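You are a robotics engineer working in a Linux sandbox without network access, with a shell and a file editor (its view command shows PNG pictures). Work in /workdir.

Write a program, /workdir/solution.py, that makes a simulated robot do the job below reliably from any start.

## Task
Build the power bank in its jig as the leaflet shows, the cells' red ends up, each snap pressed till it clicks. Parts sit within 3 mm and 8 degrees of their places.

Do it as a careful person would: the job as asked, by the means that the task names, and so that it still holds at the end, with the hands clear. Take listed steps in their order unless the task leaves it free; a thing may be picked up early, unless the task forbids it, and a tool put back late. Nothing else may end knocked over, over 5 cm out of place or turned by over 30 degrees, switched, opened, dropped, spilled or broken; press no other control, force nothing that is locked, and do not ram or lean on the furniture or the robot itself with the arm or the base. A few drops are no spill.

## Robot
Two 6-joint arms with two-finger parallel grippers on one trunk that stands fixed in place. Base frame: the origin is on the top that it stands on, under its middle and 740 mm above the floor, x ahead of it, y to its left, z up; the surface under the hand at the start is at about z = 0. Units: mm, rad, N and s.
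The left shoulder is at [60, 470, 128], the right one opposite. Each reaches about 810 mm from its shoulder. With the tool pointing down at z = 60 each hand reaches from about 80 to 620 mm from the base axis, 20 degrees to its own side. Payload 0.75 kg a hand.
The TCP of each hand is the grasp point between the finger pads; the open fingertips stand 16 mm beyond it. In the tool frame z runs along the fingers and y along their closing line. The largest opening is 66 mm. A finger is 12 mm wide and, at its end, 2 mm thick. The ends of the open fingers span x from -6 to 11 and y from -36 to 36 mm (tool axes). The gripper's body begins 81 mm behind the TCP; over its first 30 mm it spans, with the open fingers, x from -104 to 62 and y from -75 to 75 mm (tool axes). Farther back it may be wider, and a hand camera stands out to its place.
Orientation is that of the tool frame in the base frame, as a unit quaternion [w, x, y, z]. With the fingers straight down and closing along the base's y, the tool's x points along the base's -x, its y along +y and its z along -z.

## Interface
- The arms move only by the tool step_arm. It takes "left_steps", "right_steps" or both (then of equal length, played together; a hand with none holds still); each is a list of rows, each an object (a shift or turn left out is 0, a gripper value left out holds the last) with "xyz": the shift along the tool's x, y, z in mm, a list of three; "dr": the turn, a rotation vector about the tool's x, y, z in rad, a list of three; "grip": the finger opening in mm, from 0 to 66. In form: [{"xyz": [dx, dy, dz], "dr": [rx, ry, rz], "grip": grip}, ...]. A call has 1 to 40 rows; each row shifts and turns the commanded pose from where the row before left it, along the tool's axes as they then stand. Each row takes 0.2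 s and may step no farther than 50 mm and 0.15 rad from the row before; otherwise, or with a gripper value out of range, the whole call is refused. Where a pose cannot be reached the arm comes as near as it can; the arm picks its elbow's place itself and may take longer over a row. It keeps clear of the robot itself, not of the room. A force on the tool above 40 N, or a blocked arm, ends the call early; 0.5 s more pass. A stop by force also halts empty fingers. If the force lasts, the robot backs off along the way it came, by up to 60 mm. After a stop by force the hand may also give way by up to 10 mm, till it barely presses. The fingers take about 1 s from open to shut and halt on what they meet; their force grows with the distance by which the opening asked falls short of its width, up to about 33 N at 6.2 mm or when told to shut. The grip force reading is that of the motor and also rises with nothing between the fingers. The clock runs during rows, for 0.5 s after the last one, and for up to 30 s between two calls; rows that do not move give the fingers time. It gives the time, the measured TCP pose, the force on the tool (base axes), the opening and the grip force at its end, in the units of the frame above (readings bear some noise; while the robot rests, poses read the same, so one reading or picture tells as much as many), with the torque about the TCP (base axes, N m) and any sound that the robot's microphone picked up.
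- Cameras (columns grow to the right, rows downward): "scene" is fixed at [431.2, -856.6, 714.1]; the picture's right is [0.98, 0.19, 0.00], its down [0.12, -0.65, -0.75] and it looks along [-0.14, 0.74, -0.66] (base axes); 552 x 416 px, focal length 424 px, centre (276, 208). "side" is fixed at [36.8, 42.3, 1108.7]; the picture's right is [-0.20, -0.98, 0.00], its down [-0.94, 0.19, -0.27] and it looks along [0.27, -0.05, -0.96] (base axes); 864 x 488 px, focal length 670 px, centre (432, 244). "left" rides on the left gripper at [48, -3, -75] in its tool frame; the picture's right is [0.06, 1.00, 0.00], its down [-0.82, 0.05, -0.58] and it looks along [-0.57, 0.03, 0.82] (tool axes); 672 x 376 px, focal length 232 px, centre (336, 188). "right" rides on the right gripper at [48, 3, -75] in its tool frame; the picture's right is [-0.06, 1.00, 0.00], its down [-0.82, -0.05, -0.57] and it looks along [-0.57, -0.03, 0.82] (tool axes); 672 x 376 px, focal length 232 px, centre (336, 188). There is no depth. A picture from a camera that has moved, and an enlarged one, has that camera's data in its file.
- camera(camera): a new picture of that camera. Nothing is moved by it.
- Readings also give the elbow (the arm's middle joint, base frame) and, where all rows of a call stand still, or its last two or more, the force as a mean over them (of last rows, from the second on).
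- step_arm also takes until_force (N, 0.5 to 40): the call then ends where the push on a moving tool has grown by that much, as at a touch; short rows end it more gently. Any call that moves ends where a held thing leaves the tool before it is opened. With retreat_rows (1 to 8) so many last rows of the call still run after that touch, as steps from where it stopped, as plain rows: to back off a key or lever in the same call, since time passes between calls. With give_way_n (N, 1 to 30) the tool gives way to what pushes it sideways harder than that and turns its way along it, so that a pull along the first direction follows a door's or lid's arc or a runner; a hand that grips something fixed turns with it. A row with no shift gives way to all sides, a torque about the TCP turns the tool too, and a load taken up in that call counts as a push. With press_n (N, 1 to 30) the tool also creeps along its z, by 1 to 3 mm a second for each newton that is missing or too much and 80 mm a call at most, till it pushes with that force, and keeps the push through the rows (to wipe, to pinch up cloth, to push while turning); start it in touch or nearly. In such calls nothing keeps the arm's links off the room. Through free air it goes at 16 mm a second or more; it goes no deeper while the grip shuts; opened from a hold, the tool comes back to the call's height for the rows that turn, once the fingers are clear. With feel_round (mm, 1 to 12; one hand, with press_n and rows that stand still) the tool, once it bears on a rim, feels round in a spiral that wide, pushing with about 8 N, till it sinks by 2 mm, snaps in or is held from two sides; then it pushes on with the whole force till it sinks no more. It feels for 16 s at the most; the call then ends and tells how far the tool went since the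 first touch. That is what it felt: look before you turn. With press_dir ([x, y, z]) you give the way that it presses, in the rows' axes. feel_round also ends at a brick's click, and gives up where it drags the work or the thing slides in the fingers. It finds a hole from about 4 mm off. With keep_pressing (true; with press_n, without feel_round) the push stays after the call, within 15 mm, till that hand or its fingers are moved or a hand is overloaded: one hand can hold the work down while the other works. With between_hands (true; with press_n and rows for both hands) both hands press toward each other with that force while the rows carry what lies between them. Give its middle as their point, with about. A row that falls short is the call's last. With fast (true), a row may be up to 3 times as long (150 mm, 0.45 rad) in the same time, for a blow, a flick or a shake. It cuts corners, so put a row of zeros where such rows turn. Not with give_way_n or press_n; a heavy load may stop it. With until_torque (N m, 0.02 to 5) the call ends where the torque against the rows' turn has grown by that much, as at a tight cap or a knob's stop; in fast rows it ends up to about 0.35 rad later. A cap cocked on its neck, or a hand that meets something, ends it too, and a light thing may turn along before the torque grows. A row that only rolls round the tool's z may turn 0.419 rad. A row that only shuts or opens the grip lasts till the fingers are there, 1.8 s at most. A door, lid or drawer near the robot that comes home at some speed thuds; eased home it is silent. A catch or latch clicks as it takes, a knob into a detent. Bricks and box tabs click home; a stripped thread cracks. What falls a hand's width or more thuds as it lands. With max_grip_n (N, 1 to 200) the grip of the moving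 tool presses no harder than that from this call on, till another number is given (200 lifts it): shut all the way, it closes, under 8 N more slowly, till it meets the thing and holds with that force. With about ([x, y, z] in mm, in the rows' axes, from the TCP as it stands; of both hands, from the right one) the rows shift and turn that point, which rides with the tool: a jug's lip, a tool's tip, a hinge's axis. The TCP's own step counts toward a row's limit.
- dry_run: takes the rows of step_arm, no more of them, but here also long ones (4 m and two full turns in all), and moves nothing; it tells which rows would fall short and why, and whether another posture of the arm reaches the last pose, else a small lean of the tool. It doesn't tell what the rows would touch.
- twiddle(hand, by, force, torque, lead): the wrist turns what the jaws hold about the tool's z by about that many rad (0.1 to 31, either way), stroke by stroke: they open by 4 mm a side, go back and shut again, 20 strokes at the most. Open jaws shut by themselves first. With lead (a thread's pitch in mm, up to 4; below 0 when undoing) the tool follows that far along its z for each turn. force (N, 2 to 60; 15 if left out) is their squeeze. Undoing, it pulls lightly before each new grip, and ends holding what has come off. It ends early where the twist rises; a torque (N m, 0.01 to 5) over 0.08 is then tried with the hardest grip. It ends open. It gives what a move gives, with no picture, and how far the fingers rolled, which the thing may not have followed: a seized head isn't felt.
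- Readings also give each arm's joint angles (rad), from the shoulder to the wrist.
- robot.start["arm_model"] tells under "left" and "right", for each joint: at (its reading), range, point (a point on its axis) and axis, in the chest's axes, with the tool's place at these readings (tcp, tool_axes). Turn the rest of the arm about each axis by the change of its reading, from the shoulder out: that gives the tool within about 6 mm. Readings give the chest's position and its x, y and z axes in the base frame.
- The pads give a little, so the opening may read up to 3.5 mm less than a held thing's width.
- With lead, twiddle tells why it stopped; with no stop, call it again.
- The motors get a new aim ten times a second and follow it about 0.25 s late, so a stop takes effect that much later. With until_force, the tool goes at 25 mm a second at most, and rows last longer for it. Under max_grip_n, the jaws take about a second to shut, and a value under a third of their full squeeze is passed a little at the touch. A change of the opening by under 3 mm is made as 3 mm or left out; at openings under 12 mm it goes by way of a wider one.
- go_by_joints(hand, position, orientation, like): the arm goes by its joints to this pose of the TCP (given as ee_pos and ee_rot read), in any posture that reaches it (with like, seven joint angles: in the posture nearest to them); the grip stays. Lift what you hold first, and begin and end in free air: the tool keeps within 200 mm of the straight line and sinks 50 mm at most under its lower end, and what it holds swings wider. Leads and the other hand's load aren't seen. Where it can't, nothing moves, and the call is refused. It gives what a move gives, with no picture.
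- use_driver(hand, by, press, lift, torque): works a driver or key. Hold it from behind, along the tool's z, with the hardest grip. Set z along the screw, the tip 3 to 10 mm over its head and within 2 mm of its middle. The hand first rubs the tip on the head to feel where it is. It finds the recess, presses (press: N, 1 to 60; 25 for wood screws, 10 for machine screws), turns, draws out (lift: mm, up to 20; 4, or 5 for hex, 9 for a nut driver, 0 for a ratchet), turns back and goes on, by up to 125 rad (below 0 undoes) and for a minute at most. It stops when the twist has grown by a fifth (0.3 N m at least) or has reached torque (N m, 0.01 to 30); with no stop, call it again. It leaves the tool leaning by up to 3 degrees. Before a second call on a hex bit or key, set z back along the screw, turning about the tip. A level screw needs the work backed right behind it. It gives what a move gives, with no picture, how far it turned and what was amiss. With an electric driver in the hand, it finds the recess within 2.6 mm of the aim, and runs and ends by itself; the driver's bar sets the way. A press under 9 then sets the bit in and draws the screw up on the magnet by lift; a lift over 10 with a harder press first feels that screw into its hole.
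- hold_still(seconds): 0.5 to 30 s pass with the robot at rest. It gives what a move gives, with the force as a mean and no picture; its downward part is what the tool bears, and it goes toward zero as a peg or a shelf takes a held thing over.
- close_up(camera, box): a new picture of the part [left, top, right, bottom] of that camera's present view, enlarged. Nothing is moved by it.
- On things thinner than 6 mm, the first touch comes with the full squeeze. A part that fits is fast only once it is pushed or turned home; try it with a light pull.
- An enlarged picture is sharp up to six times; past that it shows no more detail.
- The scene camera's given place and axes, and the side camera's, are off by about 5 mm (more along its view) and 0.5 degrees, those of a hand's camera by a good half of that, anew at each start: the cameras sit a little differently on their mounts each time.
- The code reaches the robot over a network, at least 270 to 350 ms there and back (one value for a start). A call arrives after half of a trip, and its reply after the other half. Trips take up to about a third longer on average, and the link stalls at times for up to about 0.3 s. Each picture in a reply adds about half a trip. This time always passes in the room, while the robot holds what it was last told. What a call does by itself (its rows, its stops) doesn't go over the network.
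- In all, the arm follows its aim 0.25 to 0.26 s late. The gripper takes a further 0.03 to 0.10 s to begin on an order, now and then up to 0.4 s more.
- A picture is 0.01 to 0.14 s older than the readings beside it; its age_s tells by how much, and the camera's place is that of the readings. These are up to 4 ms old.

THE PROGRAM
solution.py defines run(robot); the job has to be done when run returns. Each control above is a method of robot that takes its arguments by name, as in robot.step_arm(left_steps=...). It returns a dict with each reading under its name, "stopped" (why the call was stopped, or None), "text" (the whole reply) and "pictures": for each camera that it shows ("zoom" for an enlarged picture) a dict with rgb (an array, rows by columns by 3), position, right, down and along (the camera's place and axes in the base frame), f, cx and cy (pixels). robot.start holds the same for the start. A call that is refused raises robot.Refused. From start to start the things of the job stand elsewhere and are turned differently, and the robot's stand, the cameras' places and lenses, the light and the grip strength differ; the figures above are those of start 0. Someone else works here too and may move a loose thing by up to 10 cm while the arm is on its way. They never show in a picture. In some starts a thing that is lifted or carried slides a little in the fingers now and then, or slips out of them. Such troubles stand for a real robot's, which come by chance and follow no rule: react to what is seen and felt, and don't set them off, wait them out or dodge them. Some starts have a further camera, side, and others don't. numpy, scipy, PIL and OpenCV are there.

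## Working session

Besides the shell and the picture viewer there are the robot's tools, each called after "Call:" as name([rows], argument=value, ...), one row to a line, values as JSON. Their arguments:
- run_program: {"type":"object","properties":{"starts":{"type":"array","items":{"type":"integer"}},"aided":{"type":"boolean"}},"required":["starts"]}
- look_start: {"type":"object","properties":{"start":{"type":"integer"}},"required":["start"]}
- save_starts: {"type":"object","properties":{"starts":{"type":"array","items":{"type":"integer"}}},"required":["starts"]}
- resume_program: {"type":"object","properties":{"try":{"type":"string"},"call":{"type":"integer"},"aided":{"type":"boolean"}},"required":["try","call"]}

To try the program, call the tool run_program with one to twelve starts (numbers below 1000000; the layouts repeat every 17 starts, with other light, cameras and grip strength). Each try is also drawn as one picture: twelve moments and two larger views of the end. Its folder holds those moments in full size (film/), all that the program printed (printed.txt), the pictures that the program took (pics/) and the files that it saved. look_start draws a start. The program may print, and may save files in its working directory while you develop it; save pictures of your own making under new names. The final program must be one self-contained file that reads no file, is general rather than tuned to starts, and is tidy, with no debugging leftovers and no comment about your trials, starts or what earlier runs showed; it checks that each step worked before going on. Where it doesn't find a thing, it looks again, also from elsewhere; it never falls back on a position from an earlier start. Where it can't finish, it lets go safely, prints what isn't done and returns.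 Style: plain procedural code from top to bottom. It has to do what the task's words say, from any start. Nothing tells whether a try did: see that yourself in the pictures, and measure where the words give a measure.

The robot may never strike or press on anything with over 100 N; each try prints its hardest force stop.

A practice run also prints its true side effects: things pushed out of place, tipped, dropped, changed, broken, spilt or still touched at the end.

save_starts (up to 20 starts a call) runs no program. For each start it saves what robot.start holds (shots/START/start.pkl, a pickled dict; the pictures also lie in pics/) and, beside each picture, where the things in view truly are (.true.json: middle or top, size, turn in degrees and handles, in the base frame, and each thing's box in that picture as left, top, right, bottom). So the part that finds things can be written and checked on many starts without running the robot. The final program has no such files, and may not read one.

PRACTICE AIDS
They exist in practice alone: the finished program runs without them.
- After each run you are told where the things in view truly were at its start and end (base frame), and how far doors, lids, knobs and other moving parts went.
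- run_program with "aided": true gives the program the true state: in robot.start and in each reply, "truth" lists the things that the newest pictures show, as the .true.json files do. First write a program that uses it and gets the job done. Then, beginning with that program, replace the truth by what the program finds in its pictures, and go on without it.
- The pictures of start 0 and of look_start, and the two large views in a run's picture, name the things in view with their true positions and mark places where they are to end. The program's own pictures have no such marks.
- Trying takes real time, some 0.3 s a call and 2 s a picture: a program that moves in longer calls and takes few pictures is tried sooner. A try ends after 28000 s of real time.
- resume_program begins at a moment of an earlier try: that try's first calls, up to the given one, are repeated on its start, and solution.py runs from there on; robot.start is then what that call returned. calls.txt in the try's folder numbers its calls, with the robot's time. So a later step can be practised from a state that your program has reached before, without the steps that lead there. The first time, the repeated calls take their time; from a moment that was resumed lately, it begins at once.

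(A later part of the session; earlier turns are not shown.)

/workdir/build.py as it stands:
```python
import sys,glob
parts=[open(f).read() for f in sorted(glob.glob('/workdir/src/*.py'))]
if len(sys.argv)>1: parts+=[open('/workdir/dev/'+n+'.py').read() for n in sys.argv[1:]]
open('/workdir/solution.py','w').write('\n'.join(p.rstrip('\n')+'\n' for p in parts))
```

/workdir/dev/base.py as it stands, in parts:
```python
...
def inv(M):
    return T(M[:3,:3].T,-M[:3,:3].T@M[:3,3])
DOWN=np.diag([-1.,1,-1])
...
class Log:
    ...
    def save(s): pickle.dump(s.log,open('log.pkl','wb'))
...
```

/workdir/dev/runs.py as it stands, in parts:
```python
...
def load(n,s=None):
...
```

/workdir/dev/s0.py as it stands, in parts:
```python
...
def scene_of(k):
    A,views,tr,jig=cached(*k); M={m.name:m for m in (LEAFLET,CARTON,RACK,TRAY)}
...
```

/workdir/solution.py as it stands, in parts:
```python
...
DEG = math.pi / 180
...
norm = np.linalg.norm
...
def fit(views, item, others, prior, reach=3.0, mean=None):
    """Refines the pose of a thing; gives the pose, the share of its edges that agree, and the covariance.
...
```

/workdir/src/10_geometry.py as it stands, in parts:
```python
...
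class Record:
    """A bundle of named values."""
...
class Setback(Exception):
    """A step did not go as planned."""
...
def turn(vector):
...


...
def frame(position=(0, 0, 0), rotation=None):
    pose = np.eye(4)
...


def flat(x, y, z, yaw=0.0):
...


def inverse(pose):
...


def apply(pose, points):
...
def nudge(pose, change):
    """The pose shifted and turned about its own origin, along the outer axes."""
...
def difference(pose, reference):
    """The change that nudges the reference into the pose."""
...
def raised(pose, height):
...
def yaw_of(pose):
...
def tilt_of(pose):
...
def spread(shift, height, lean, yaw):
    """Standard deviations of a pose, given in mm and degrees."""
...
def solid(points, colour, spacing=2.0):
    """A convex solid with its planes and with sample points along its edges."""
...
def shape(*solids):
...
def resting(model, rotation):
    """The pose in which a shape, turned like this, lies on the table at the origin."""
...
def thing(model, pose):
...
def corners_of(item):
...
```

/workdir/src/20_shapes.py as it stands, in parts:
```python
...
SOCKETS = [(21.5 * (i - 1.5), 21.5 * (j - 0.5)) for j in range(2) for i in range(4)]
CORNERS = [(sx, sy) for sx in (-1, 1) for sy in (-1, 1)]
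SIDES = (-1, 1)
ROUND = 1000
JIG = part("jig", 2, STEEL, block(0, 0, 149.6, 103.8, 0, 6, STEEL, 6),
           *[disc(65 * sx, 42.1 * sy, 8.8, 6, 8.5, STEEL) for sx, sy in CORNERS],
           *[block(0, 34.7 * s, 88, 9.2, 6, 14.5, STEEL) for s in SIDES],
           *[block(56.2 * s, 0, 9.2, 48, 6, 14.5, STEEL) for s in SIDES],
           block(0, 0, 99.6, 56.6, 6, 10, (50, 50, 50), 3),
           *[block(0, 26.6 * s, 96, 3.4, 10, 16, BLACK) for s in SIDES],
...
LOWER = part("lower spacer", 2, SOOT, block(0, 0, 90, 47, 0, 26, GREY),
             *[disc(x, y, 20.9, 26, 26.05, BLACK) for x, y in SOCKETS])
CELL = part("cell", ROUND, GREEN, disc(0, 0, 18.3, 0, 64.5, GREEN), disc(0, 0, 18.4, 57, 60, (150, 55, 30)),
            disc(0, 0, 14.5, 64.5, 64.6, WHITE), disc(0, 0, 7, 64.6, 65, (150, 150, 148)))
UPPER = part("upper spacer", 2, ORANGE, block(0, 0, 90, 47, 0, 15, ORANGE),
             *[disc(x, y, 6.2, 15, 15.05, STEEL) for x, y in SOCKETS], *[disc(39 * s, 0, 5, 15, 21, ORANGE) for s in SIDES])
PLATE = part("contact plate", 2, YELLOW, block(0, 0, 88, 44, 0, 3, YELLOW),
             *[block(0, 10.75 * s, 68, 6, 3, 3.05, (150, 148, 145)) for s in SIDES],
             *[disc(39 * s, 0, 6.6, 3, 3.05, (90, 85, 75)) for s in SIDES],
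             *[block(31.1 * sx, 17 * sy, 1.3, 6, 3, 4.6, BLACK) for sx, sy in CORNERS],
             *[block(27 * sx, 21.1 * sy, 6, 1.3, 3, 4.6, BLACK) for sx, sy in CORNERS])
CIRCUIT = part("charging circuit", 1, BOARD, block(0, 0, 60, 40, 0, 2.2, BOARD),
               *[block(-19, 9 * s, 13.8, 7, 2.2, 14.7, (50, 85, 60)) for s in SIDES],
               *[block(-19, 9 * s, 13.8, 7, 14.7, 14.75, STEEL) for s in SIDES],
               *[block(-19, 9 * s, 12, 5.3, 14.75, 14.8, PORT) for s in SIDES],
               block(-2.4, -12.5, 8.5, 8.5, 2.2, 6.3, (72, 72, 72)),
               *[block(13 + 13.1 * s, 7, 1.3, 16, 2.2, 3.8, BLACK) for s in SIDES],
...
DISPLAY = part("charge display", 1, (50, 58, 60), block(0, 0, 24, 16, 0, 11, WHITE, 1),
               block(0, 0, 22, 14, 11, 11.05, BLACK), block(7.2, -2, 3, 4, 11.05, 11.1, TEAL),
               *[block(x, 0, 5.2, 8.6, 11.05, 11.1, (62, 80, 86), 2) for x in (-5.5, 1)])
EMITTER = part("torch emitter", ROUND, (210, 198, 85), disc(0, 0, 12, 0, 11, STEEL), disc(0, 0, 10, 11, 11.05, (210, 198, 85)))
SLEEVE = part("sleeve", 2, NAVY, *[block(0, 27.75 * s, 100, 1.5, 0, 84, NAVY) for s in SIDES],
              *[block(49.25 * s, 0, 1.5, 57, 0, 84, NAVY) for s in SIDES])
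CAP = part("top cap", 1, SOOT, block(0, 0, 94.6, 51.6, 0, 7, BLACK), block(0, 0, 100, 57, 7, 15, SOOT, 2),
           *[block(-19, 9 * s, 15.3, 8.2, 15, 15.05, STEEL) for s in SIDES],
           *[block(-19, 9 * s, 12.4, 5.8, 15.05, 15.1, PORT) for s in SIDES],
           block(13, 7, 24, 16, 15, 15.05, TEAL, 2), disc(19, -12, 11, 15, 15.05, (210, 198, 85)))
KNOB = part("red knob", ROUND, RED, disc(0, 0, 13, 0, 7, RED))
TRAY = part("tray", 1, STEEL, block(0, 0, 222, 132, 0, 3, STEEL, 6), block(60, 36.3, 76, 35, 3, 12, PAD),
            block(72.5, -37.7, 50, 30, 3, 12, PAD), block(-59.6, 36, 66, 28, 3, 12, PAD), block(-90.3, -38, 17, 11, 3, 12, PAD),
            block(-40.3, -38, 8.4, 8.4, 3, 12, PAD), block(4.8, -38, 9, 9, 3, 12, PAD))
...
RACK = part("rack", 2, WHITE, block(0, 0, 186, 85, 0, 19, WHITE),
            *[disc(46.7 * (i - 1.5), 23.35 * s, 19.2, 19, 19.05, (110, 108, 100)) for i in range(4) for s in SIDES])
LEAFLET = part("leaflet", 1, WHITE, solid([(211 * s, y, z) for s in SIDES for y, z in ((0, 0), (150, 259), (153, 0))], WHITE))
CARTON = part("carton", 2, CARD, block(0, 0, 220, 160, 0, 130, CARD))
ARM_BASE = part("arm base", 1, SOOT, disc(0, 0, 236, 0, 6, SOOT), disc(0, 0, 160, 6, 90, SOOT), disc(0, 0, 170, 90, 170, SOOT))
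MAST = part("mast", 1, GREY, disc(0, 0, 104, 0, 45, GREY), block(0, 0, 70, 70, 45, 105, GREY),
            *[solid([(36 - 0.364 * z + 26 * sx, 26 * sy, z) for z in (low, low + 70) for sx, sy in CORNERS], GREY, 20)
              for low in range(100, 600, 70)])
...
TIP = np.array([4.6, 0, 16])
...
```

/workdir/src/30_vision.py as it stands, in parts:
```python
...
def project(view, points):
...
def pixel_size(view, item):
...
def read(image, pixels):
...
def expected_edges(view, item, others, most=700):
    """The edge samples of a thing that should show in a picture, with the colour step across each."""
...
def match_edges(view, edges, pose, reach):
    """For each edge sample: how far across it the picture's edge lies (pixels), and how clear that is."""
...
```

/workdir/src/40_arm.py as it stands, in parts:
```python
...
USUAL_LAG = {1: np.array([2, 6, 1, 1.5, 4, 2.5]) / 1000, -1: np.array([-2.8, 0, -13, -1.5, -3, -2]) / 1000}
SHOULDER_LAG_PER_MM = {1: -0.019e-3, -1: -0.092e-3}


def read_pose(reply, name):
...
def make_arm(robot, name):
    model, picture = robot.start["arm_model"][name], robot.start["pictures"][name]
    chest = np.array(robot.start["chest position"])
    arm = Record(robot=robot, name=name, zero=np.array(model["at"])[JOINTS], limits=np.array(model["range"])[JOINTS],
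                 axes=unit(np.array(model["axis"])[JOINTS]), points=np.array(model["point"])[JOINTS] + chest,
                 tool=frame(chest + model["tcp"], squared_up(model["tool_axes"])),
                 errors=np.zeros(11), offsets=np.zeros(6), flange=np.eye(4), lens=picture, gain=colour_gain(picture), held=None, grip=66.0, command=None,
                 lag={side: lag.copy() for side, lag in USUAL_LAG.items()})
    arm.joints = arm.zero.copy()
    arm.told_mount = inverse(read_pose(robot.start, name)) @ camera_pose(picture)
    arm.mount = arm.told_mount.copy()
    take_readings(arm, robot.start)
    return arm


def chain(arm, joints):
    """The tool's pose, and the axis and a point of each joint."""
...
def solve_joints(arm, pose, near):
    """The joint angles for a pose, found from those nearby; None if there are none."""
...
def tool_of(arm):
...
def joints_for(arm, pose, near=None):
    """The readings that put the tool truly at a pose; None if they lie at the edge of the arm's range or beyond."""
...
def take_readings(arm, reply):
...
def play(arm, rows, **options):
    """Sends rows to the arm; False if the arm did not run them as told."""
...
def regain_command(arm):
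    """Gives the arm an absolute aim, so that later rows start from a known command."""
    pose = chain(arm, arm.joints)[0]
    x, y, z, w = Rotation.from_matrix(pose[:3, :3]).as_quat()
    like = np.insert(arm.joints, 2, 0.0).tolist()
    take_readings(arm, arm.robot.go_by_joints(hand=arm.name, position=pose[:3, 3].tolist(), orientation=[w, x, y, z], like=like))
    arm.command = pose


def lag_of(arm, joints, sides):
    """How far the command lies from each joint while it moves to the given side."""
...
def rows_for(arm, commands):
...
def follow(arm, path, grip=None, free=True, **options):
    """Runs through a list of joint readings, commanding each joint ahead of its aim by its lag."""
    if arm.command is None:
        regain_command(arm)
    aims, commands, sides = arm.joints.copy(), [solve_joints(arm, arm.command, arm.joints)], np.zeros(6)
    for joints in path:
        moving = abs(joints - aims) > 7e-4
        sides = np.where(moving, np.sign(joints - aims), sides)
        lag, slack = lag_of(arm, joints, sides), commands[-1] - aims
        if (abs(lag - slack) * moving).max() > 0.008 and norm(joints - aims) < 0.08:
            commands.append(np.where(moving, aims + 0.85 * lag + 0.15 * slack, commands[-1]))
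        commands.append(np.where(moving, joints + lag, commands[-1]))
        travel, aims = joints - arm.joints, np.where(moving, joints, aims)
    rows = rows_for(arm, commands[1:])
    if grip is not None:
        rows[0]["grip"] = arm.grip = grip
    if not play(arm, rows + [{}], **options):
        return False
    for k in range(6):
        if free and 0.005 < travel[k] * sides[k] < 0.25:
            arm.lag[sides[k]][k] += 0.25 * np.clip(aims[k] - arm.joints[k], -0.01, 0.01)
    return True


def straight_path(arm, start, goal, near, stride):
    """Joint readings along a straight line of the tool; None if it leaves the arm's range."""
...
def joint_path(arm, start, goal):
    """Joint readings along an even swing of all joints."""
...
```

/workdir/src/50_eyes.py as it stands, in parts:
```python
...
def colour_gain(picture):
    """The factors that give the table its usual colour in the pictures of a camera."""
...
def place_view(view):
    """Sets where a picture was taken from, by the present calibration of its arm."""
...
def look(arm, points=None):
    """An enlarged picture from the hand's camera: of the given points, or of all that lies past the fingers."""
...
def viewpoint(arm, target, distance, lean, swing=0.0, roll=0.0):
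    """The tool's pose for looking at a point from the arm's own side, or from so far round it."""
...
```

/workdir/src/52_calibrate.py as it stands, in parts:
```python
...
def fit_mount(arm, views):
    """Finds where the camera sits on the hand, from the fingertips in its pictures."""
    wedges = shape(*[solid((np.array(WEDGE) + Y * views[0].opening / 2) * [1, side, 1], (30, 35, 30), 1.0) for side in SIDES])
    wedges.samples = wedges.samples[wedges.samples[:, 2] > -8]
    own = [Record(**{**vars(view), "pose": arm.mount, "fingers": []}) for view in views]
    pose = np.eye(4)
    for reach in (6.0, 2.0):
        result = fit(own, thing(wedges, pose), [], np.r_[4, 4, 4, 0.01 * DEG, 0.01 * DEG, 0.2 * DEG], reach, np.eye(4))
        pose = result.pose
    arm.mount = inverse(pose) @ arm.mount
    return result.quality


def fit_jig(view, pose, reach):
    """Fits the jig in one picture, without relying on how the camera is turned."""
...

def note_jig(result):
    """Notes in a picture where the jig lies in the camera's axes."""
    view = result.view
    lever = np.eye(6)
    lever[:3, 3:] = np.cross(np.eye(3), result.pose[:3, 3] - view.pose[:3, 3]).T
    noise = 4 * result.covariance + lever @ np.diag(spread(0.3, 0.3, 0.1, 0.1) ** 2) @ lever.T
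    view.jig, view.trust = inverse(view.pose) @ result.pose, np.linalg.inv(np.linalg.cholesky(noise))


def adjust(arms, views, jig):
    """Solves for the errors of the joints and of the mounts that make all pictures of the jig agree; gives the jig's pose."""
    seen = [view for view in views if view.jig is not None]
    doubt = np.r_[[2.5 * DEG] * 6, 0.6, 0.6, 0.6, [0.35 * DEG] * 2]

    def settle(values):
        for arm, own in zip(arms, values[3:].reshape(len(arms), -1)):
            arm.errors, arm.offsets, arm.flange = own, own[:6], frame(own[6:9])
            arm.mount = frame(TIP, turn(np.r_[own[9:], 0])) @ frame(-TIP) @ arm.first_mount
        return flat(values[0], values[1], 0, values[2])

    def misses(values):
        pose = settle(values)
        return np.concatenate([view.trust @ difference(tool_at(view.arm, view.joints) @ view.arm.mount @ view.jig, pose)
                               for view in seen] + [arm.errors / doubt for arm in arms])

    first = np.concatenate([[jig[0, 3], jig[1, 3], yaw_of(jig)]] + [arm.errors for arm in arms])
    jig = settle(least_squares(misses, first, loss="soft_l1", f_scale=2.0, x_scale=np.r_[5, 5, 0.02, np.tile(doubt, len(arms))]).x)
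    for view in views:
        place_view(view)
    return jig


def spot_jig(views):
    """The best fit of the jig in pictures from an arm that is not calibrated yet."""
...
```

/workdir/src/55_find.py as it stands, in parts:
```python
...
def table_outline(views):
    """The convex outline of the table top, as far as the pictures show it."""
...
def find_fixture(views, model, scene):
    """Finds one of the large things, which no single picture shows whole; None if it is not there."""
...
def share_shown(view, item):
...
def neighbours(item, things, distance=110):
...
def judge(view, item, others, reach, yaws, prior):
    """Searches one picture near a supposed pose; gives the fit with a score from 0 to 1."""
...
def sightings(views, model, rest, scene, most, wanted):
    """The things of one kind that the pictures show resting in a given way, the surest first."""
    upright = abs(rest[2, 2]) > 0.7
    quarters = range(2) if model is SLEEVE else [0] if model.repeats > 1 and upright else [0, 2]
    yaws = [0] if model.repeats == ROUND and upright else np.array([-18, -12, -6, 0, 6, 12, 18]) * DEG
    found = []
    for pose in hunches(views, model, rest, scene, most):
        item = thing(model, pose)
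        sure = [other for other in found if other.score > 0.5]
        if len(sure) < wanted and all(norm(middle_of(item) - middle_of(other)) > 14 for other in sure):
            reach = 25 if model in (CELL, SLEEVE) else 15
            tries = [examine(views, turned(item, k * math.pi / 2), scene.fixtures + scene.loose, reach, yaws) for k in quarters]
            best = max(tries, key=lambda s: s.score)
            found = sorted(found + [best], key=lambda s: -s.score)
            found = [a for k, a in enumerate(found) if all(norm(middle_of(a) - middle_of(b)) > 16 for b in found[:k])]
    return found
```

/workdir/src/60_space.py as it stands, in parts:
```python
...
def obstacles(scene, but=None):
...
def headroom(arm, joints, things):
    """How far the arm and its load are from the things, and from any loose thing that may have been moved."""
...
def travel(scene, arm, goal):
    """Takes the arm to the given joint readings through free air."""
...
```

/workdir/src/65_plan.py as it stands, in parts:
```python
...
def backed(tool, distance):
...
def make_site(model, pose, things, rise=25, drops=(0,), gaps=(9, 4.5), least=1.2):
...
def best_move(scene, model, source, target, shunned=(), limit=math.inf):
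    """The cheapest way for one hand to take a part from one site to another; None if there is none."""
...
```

```bash
cd /workdir
python3 - <<'E'
p='/workdir/src/40_arm.py'; s=open(p).read()
s=s.replace('''SHOULDER_LAG_PER_MM = {1: -0.019e-3, -1: -0.092e-3}
''','''SHOULDER_LAG_PER_MM = {1: -0.019e-3, -1: -0.092e-3}
STIFFNESS = np.array([43, 265, 227, 10.4, 37, 10.4]) * 1000  # N mm for each rad between command and joint
''')
s=s.replace('''errors=np.zeros(11), offsets=np.zeros(6), flange=np.eye(4), lens=picture, gain=colour_gain(picture), held=None, grip=66.0, command=None,
''','''errors=np.zeros(11), offsets=np.zeros(6), flange=np.eye(4), lens=picture, gain=colour_gain(picture),
                 held=None, in_hand=None, command=None, sides=np.zeros(6),
''')
s=s.replace('''    take_readings(arm, robot.start)
    return arm''','''    take_readings(arm, robot.start)
    arm.rest = joints_for(arm, frame(arm.points[1] + (200, 0, 120), DOWN))
    return arm''')
s=s.replace('''rows[0]["grip"] = arm.grip = grip''','''rows[0]["grip"] = grip''')
s=s.replace('''    if not play(arm, rows + [{}], **options):
        return False
''','''    arm.sides = np.where(sides == 0, arm.sides, sides)
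    if not play(arm, rows + [{}], **options):
        return False
''')
s=s.replace('''    arm.command = pose
''','''    arm.command, arm.sides = pose, np.zeros(6)
''')
s+='''

def trim(arm, goal):
    """A last small correction: joints that have to go on the way they came get just their miss added to the command."""
    miss = goal - arm.joints
    sides, command = np.sign(miss), solve_joints(arm, arm.command, arm.joints)
    aims = np.where(sides == arm.sides, command + miss, goal + lag_of(arm, goal, sides) - 0.0008 * sides)
    moving = abs(miss) > np.array([0.9, 1.2, 1.2, 2.5, 1.5, 5]) / 1000
    arm.sides = np.where(moving, sides, arm.sides)
    return play(arm, rows_for(arm, [np.where(moving, aims, command)]) + [{}])


def miss_of(arm, tool, point):
    return apply(tool_of(arm), point) - apply(tool, point)


def move_to(arm, tool, grip=None, stride=16, point=TIP, within=None, free=True):
    """Moves the tool in a straight line and, if asked, trims until a point of it is within (sideways, upward) mm."""
    path = straight_path(arm, tool_of(arm), tool, arm.joints, stride)
    if path is None:
        raise Setback("the %s arm does not reach there" % arm.name)
    done = follow(arm, path, grip, free)
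    for _ in range(4 if within else 0):
        miss = miss_of(arm, tool, point)
        if not done or (norm(miss[:2]) < within[0] and abs(miss[2]) < within[1]):
            break
        done = trim(arm, path[-1])
    if not done:
        raise Setback("the %s arm was stopped" % arm.name)


def set_grip(arm, opening):
    play(arm, [{"grip": opening}, {}])


def bear(arm, unloaded, forces, point):
    """Leans on whatever a point of the tool touches with each force in turn, starting from an unloaded command."""
    tool, axes, points = chain(arm, arm.joints + arm.offsets)
    levers = np.cross(axes, apply(tool, point) - points)
    return play(arm, rows_for(arm, [unloaded + levers @ force / STIFFNESS for force in forces]))
'''
open(p,'w').write(s)
E
cat > src/58_survey.py <<'E'

# ---------------------------------------------------------------- getting to know the table

NEEDED = {SLEEVE: 1, UPPER: 1, PLATE: 1, CELL: 8, LOWER: 1, CAP: 1, CIRCUIT: 1, DISPLAY: 1, EMITTER: 1, KNOB: 1}
SMALL = (DISPLAY, EMITTER, KNOB)
ON_SIDE = turn(X * math.pi / 2)


def swing_to(arm, joints):
    """A plain swing, for moves high above the table."""
    if not follow(arm, joint_path(arm, arm.joints, joints)) and not follow(arm, joint_path(arm, arm.joints, joints)):
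        raise Setback("the %s arm was stopped" % arm.name)


def sweep(arm, move, turns):
    """Pictures of the table on a ring round the arm's base."""
    side, views = np.sign(arm.points[1, 1]), []
    for heading in turns:
        target = arm.points[1] * [1, 1, 0] + turn(Z * side * heading * DEG) @ X * 430
        move(arm, joints_for(arm, viewpoint(arm, target, 430, 12 * DEG, 0, side * 90 * DEG)))
        views.append(look(arm))
    move(arm, arm.rest)
    return views


def calibrate(scene, arm):
    """Looks at the jig from several sides to learn the errors of an arm's readings."""
    views = []
    for distance, *angles in ((360, 20, 0, 0), (290, 30, 35, 0), (290, 30, -35, 0), (290, 22, 0, 90), (290, 12, 0, 165),
                              (290, 22, 0, -90), (420, 45, 0, 0)):
        joints = joints_for(arm, viewpoint(arm, scene.jig.pose[:3, 3], distance, *np.radians(angles)))
        if joints is None:
            continue
        swing_to(arm, joints)
        views.append(look(arm))
        result = fit_jig(views[-1], scene.jig.pose, 25)
        if result.score < 0.4:
            result = max([result] + spot_jig(views[-1:]), key=lambda found: found.score)
        if result.score > 0.33:
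            note_jig(scene, result)
            adjust(scene)
    swing_to(arm, arm.rest)
    if sum(view.jig is not None for view in views) < 3:
        raise Setback("the %s hand's camera does not make out the jig" % arm.name)
    return views


def lettered_end_up(views, sleeve):
    """Turns the pose of a lying sleeve so that its z points to the end that the wider line of lettering is nearer to."""
    view = max(views, key=lambda view: share_shown(view, sleeve) ** 2 / pixel_size(view, sleeve))
    pose = judge(view, sleeve, [], 6, [0], spread(4, 4, 1, 2)).pose
    face = 28.5 * np.sign(pose[2, 1])
    spots = np.array([[(side * x, face, z + rise) for side in SIDES for x in range(28, 35) for rise in (-2, 0, 2)] for z in (49, 35)])
    upper, lower = read(view.rgb, project(view, apply(pose, spots)))[..., 0].mean(1)
    return sleeve.pose if upper > lower else sleeve.pose @ frame(Z * 84, turn(Y * math.pi))


def missing(scene, model):
    return NEEDED[model] - sum(item.shape is model for item in scene.loose + scene.built)


def find_parts(scene, views, models):
    """Adds to the scene those parts of the given kinds that are missing from it and show in the pictures."""
    for model in models:
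        for rotation in [ON_SIDE, np.eye(3)] if model is SLEEVE else [np.eye(3), ON_SIDE] if model is CELL else [np.eye(3)]:
            wanted = missing(scene, model)
            rest = raised(resting(model, rotation), 10 if model in SMALL + (PLATE,) else 0)
            for item in sightings(views, model, rest, scene, wanted + 5, wanted)[:wanted] if wanted > 0 else []:
                if item.score > 0.33:
                    if model is SLEEVE and rotation is ON_SIDE:
                        item.pose = lettered_end_up(views, item)
                    scene.loose.append(item)


def look_over(scene, place, distance, swings):
    """Pictures of a place from the nearer arm, from several sides."""
    arm, views = min(scene.arms, key=lambda arm: norm(arm.points[1] - place)), []
    for swing in swings:
        reachable = (joints_for(arm, viewpoint(arm, place, distance, lean * DEG, swing * DEG)) for lean in (25, 12, 0, 38))
        joints = next((q for q in reachable if q is not None and headroom(arm, q, obstacles(scene)) > 20), None)
        if joints is not None:
            travel(scene, arm, joints)
            views.append(look(arm))
    return views


def survey(scene):
    """Calibrates the arms and finds the jig, the furniture and the parts."""
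    swing_to(scene.arms[1], scene.arms[1].rest)
    views = []
    for arm in scene.arms:
        own = sweep(arm, swing_to, range(-100, 9, 18))
        fit_mount(arm, own)
        views += own
    found = spot_jig(views)
    if not found or found[0].score < 0.3:
        raise Setback("the jig is not to be seen")
    scene.jig.pose = flat(*found[0].pose[:2, 3], 0, yaw_of(found[0].pose))
    note_jig(scene, found[0])
    adjust(scene)
    for arm in scene.arms:
        views += calibrate(scene, arm)
    views = [place_view(view) for view in views]
    scene.table = table_outline(views)
    for model in (LEAFLET, CARTON, RACK, TRAY):
        item = find_fixture(views, model, scene)
        scene.fixtures += [item] if item else []
        if item and model is TRAY:
            views += look_over(scene, item.pose[:3, 3], 270, (-25, 25))
    find_parts(scene, views, NEEDED)
E
python3 - <<'E'
p='/workdir/src/52_calibrate.py'; s=open(p).read()
s=s.replace('''    wedges = shape(''','''    misfits = [difference(inverse(view.read) @ view.told, arm.told_mount) for view in views]
    arm.mount = arm.told_mount = nudge(arm.told_mount, np.median(misfits, axis=0))
    wedges = shape(''')
s=s.replace('''"fingers": []}) for view in views]''','''"fingers": []}) for view in views[:4]]''')
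s=s.replace('''    arm.mount = inverse(pose) @ arm.mount
    return result.quality
''','''    arm.mount = arm.first_mount = inverse(pose) @ arm.mount
    for view in views:
        place_view(view)
''')
s=s.replace("def note_jig(result):","def note_jig(scene, result):")
s=s.replace('''np.linalg.inv(np.linalg.cholesky(noise))
''','''np.linalg.inv(np.linalg.cholesky(noise))
    scene.sights.append(Record(arm=view.arm, joints=view.joints, jig=view.jig, trust=view.trust))
''')
s=s.replace('''def adjust(arms, views, jig):''','''def adjust(scene):''').replace(" agree; gives the jig's pose."," agree.")
s=s.replace("    seen = [view for view in views if view.jig is not None]\n","    arms, seen, jig = scene.arms, scene.sights, scene.jig.pose\n")
s=s.replace('''    jig = settle(least_squares(misses, first, loss="soft_l1", f_scale=2.0, x_scale=np.r_[5, 5, 0.02, np.tile(doubt, len(arms))]).x)
    for view in views:
        place_view(view)
    return jig
''','''    scale = np.r_[5, 5, 0.02, np.tile(doubt, len(arms))]
    scene.jig.pose = settle(least_squares(misses, first, loss="soft_l1", f_scale=2.0, x_scale=scale, xtol=1e-4, ftol=1e-3).x)
''')
open(p,'w').write(s)
p='/workdir/src/55_find.py'; s=open(p).read()
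s=s.replace("if other.score > 0.5]","if other.score > (0.62 if model is DISPLAY else 0.48)]")
open(p,'w').write(s)
E
cat > src/70_handle.py <<'E'

# ---------------------------------------------------------------- taking parts

def surroundings(item, margin):
    return np.vstack([corners_of(item) + margin * np.array([x, y, 0]) for x, y in CORNERS])


def sight_part(scene, arm, item, reach, prior):
    """Takes a picture of a loose part and corrects its pose; gives the fit, or None if the part is not there."""
    view = look(arm, surroundings(item, reach + 6))
    spins = item.shape.repeats == ROUND and tilt_of(item.pose) < 0.5
    yaws = [0] if spins or reach < 5 else np.array([-6, -3, 0, 3, 6]) * DEG
    result = judge(view, item, neighbours(item, obstacles(scene)), reach, yaws, prior)
    note("sight", item.shape.name, result.score, result.quality, difference(result.pose, item.pose), view=view, items=[thing(item.shape, result.pose)])
    if result.score < 0.35:
        return None
    result = fit([view], thing(item.shape, result.pose), neighbours(item, obstacles(scene)), prior, 1.2, item.pose)
    item.pose = result.pose
    return result


def sight_held(scene, arm, prior, view=None):
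    """Finds how the held part sits in the hand; False if it is not seen there."""
    item = arm.held
    item.pose = tool_of(arm) @ arm.in_hand
    view = view or look(arm, surroundings(item, 6))
    item.pose = view.tool @ arm.in_hand
    result = fit([view], item, obstacles(scene), prior, 3.0)
    result = fit([view], thing(item.shape, result.pose), obstacles(scene), prior, 1.2, item.pose)
    note("held", item.shape.name, result.quality, result.support, difference(inverse(view.tool) @ result.pose, arm.in_hand), view=view, items=[thing(item.shape, result.pose)])
    if result.quality < 0.4:
        return False
    item.pose, arm.in_hand = result.pose, inverse(view.tool) @ result.pose
    return True


def take(scene, item, plan):
    """Picks a loose part up, looking at it on the way in."""
    arm, hold = plan.arm, plan.hold
    spin = inverse(item.pose) @ plan.pose
    travel(scene, arm, joints_for(arm, backed(plan.pose @ hold.pose, STANDOFF), plan.joints))
    set_grip(arm, plan.opening)
    prior = spread(10, 4, 2, 8)
    for reach, distance in ((14, 24), (3, 0)):
        result = sight_part(scene, arm, item, reach, prior)
        if result is None:
            raise Setback("the %s is not where it was" % item.shape.name)
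        prior = result.covariance + np.diag(spread(0.4, 0.4, 0.2, 0.2) ** 2)
        tool = item.pose @ spin @ hold.pose
        move_to(arm, backed(tool, distance), within=(1.0, 1.0 if distance == 0 else 3))
        note("miss", miss_of(arm, backed(tool, distance), TIP))
    set_grip(arm, 0)
    note("gripped", arm.opening, hold.width, miss_of(arm, tool, TIP))
    if not hold.width - 5 < arm.opening < hold.width + 2:
        raise Setback("the fingers did not close on the %s" % item.shape.name)
    arm.held, arm.in_hand = item, inverse(tool_of(arm)) @ item.pose @ spin
    arm.in_hand[1, 3] = inverse(hold.pose)[1, 3]
    move_to(arm, raised(tool_of(arm), 22), stride=10)
    if not sight_held(scene, arm, spread(2, 2, 3, 3)):
        raise Setback("the %s is not in the hand" % item.shape.name)


# ---------------------------------------------------------------- putting parts in their seats

def sight_jig(scene, arm, jig, reach):
    """One picture of the jig and the held part; gives the jig's pose as this arm sees it from here."""
    view = look(arm, corners_of(thing(JIG, jig)) if arm.held is None else np.vstack([corners_of(thing(JIG, jig)), surroundings(arm.held, 4)]))
    if arm.held and not sight_held(scene, arm, spread(1, 1, 1.5, 1.5), view):
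        raise Setback("the %s is not in the hand" % arm.held.shape.name)
    whole = shape(*JIG.solids, *[solid(apply(inverse(scene.jig.pose) @ item.pose, piece.points), piece.colour) for item in scene.built for piece in item.shape.solids])
    others = [item for item in scene.loose]
    result = Record(pose=jig)
    for span in (reach, 1.5):
        result = fit([view], thing(whole, result.pose), others, spread(reach / 2, reach / 2, 0.5, 0.5), span, jig)
    note("jig", result.quality, result.support, difference(result.pose, jig), np.sqrt(np.diag(result.covariance)), view=view, items=[thing(whole, result.pose)] + ([arm.held] if arm.held else []))
    return result.pose


def put(scene, plan, step):
    arm = plan.arm
    item, seat = arm.held, inverse(scene.jig.pose) @ plan.pose
    jig = scene.jig.pose

    def tool_for(height):
        return raised(jig @ seat, height) @ inverse(arm.in_hand)

    travel(scene, arm, joints_for(arm, tool_for(step.rise), plan.joints))
    item.pose = tool_of(arm) @ arm.in_hand
    jig = sight_jig(scene, arm, jig, 5)
    foot = arm.in_hand[:3, 3]
    move_to(arm, tool_for(step.entry + 5), point=foot, within=(0.8, 2))
    item.pose = tool_of(arm) @ arm.in_hand
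    jig = sight_jig(scene, arm, jig, 2.5)
    move_to(arm, tool_for(step.entry + 2.5), point=foot, within=(0.5, 1.5))
    note("over", miss_of(arm, tool_for(step.entry + 2.5), foot), arm.reply[arm.name + "_force"])
    move_to(arm, tool_for(plan.drop - 1), stride=5, free=False)
    note("down", miss_of(arm, tool_for(0), foot), arm.reply[arm.name + "_force"], heard(arm.reply))
    if plan.drop == 0:
        unloaded = solve_joints(arm, arm.command, arm.joints)
        for force in (5, 10, 18, 26):
            bear(arm, unloaded, [-Z * force] * 3, foot)
            note("press", force, miss_of(arm, tool_for(0), foot), arm.reply[arm.name + "_force"], heard(arm.reply))
            if heard(arm.reply):
                break
        bear(arm, unloaded, [-Z * 3, Z * 0], foot)
    set_grip(arm, plan.opening)
    arm.held = None
    scene.loose.remove(item)
    item.pose = scene.jig.pose @ seat
    move_to(arm, backed(tool_of(arm), STANDOFF))
    jig = sight_jig(scene, arm, jig, 2.5)
    view = look(arm, surroundings(item, 8))
    local = [thing(other.shape, jig @ inverse(scene.jig.pose) @ other.pose) for other in scene.built + [scene.jig]]
    result = fit([view], thing(item.shape, jig @ seat), local, spread(2, 8, 3, 3), 6)
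    result = fit([view], thing(item.shape, result.pose), local, spread(2, 8, 3, 3), 1.5)
    note("seated", result.quality, difference(inverse(jig) @ result.pose, seat), view=view, items=[thing(item.shape, result.pose)])
    scene.built.append(item)


def heard(reply):
    return reply.get("sound") or [line for line in reply["text"].splitlines() if "click" in line or "thud" in line or "heard" in line]
E
cat > src/80_job.py <<'E'

# ---------------------------------------------------------------- the job

def step_of(model, x, y, z, entry, rise, drops=(0,)):
    """A part, its seat on the jig, the height over the seat at which it first meets the rest, and that of a clear way in."""
    return Record(model=model, seat=flat(x, y, z), entry=entry, rise=rise, drops=drops)


STEPS = ([step_of(LOWER, 0, 0, 10, 11, 40)]
         + [step_of(CELL, x, y, 10, 26, 80, (0, 4, 8, 11, 14, 17, 20)) for x, y in SOCKETS]
         + [step_of(UPPER, 0, 0, 64, 11, 40), step_of(PLATE, 0, 0, 79, 7, 35, (0, 1, 2, 3, 4)), step_of(CIRCUIT, 0, 0, 82, 2, 30),
            step_of(EMITTER, 19, -12, 84.2, 2, 30), step_of(DISPLAY, 13, 7, 84.2, 2, 30), step_of(SLEEVE, 0, 0, 16, 82, 100),
            step_of(CAP, 0, 0, 93, 7, 35, (0, 1)), step_of(KNOB, 36, 0, 108, 2, 30)])


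def make_scene(robot):
    arms = [make_arm(robot, name) for name in ("left", "right")]
    jig = thing(JIG, np.eye(4))
    fixtures = [jig, thing(MAST, np.eye(4))] + [thing(ARM_BASE, frame(arm.points[1] * [1, 1, 0])) for arm in arms]
    return Record(arms=arms, jig=jig, fixtures=fixtures, loose=[], built=[], sights=[], table=None)


def install(scene, step):
    best = None
    for item in [item for item in scene.loose if item.shape is step.model]:
        things = obstacles(scene, item)
        target = make_site(step.model, scene.jig.pose @ step.seat, things, step.rise, step.drops, (2.5,), 0.3)
        move = best_move(scene, step.model, make_site(step.model, item.pose, things), target, limit=best[1].cost if best else math.inf)
        best = (item, move) if move else best
    if best is None:
        raise Setback("no way to move the " + step.model.name)
    item, move = best
    note("plan", step.model.name, move.take.arm.name, move.cost, math.acos(-move.take.hold.pose[2, 2]) / DEG, move.put.drop, move.take.opening)
    take(scene, item, move.take)
    put(scene, move.put, step)
E
cat > dev/dev.py <<'E'
# ---- dev harness
import sys,pickle,time,os,traceback,io; sys.path.insert(0,'/workdir/dev')
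import base
np.set_printoptions(precision=1,suppress=True,linewidth=200)
DEV=Record(robot=None,out=open('notes.txt','w'),k=0,first=0)
def _fmt(a):
    if isinstance(a,(float,np.floating)): return '%.2f'%a
    if isinstance(a,np.ndarray) and a.shape==(6,): a=np.r_[a[:3],a[3:]/DEG]
    return str(a)
def note(*a,view=None,items=()):
    tag=''
    if view is not None:
        DEV.k+=1; tag=' #%d'%DEV.k; os.makedirs('v',exist_ok=True)
        v=Record(**{**vars(view),'rgb':view.rgb.astype(np.float32),'slopes':{}}); im=(255*(v.rgb/255)**.75).astype(np.uint8)
        for it in items:
            e=expected_edges(v,it,[o for o in items if o is not it],most=500)
            if e is None: continue
            sp=max(2.5,.6/pixel_size(v,it)); off,cl=match_edges(v,e,it.pose,sp)
            for u,o,c in zip(project(v,apply(it.pose,e.points)),off,cl):
                cv2.circle(im,(int((u[0]-.5)*8),int((u[1]-.5)*8)),8,(0,255,255) if c>.2 and abs(o)<.6*sp else (255,0,255),-1,8,3)
        cv2.imwrite('v/%d.jpg'%DEV.k,im[...,::-1])
        pickle.dump(dict(jpg=cv2.imencode('.png',view.rgb)[1],pose=view.pose,f=view.f,centre=view.centre,tool=view.tool,opening=view.opening,items=[(getattr(i.shape,'name',None),i.pose) for i in items]),open('v/%d.pkl'%DEV.k,'wb'))
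    print('%d'%(len(DEV.robot.log)-1+DEV.first),*[_fmt(x) for x in a],end=tag+'\n',file=DEV.out,flush=True)
_SHARED={n:v for n,v in list(globals().items()) if isinstance(v,Record) and hasattr(v,'solids')}
class _P(pickle.Pickler):
    def persistent_id(s,o):
        if o is DEV.robot: return ('robot',)
        if isinstance(o,Record):
            for n,v in _SHARED.items():
                if v is o: return ('shape',n)
    def reducer_override(s,o):
        return (_rec,(),vars(o)) if type(o) is Record else NotImplemented
def _rec(): return Record()
import types; _m=types.ModuleType('devrec'); _m._rec=_rec; _rec.__module__='devrec'; sys.modules['devrec']=_m
class _U(pickle.Unpickler):
    def persistent_load(s,p): return DEV.robot if p[0]=='robot' else _SHARED[p[1]]
def checkpoint(scene,k):
    key='%.1f_%.1f_%.1f'%(*scene.arms[0].reply['left_ee_pos'][:1],*scene.arms[0].reply['right_ee_pos'][:2])
    last=[r for n,kw,r in DEV.robot.log if 'left_ee_pos' in r][-1]; n=len(DEV.robot.log)-1+DEV.first
    os.makedirs('/workdir/ck',exist_ok=True)
    _P(open('/workdir/ck/%s.pkl'%_key(last),'wb')).dump((scene,k,n)); note('=== checkpoint step',k,'call',n,'t',last['t'],'cpu',round(time.process_time()))
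def _key(r): return '_'.join('%.2f'%x for x in r['left_joint angles'][:2]+r['right_joint angles'][:2]+[r['chest axes'][0][1]*0])+'_%d'%r['t']
def restore(robot):
    f='/workdir/ck/%s.pkl'%_key(robot.start)
    if robot.start['t']>1:
        if not os.path.exists(f):
            import glob; c=glob.glob(f.rsplit('_',1)[0]+'_*.pkl'); f=min(c,key=lambda g:abs(int(g.rsplit('_',1)[1][:-4])-robot.start['t']))
        scene,k,DEV.first=_U(open(f,'rb')).load(); return scene,k
def run(robot):
    DEV.robot=robot=base.Log(robot); t0=time.time()
    try: main(robot)
    except Exception: traceback.print_exc(file=DEV.out); print(traceback.format_exc()[-300:])
    finally: robot.save(); DEV.out.flush(); print('wall',round(time.time()-t0),'cpu',round(time.process_time()))
E
cat > dev/m1.py <<'E'
def main(robot):
    got=restore(robot)
    if got: scene,first=got
    else:
        scene=make_scene(robot); survey(scene); first=0
        note('found',[(i.shape.name[:5],round(float(i.score),2)) for i in scene.loose+scene.fixtures[4:]])
    for k in range(first,len(STEPS)):
        play(scene.arms[0],[{}]); checkpoint(scene,k)
        install(scene,STEPS[k])
E
python3 build.py dev m1 && python3 -c "import solution"
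```

```text
(no output)
```

Call:
run_program(starts=[20], aided=true)

```text
start 20: the program ran to its end; ended at 204 s after 94 calls; force stops 1, the hardest at 40 N; side effects: pb low is still touched; picture: runs/012_start20/film.png
truly, at the start (base frame, mm): round cell middle [74.0, -43.0, 33.0], turned -25.0 degrees; round cell middle [285.0, 246.0, 33.0], turned -76.0 degrees; round cell middle [343.0, 215.0, 33.0], turned 156.0 degrees; round cell middle [410.0, 284.0, 33.0], turned -147.0 degrees; round cell middle [342.0, 145.0, 33.0], turned -58.0 degrees; round cell middle [75.0, 280.0, 33.0], turned -18.0 degrees; round cell middle [86.0, 150.0, 33.0], turned 118.0 degrees; round cell middle [107.0, -123.0, 33.0], turned 145.0 degrees; lower cell spacer middle [325.0, -37.0, 13.0], turned 104.0 degrees; upper cell spacer middle [300.0, 371.0, 11.0], turned 117.0 degrees; contact plate middle [266.0, -216.0, 14.0], turned -90.0 degrees; charging circuit middle [125.0, -200.0, 8.0], turned 29.0 degrees; charge display middle [192.0, -184.0, 18.0], turned -90.0 degrees; torch emitter middle [192.0, -234.0, 18.0], turned -90.0 degrees; blue sleeve middle [413.0, -410.0, 28.0], turned 31.0 degrees; top cap middle [361.0, -160.0, 8.0], turned -101.0 degrees
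truly, at the end (base frame, mm): round cell middle [74.0, -43.0, 33.0], turned -25.0 degrees; round cell middle [285.0, 246.0, 33.0], turned -76.0 degrees; round cell middle [343.0, 215.0, 33.0], turned 156.0 degrees; round cell middle [410.0, 284.0, 33.0], turned -147.0 degrees; round cell middle [342.0, 145.0, 33.0], turned -58.0 degrees; round cell middle [75.0, 280.0, 33.0], turned -18.0 degrees; round cell middle [86.0, 150.0, 33.0], turned 118.0 degrees; round cell middle [107.0, -123.0, 33.0], turned 145.0 degrees; lower cell spacer middle [220.0, -45.0, 34.0], turned 90.0 degrees; upper cell spacer middle [300.0, 371.0, 11.0], turned 117.0 degrees; contact plate middle [266.0, -216.0, 14.0], turned -90.0 degrees; charging circuit middle [125.0, -200.0, 8.0], turned 29.0 degrees; charge display middle [192.0, -184.0, 18.0], turned -90.0 degrees; torch emitter middle [192.0, -234.0, 18.0], turned -90.0 degrees; blue sleeve middle [413.0, -410.0, 28.0], turned 31.0 degrees; top cap middle [361.0, -160.0, 8.0], turned -101.0 degrees
command, goal)
            ~~~~~~~~~~~~^^^^^^^^^^^^^^^^^^^
  File "solution.py", line 550, in rows_between
    shift, rotation = goal[:3, 3] - start[:3, 3], turn_vector(start[:3, :3].T @ goal[:3, :3])
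                                    ~~~~~^^^^^^^
TypeError: 'NoneType' object is not subscriptable

wall 145 cpu 23
```

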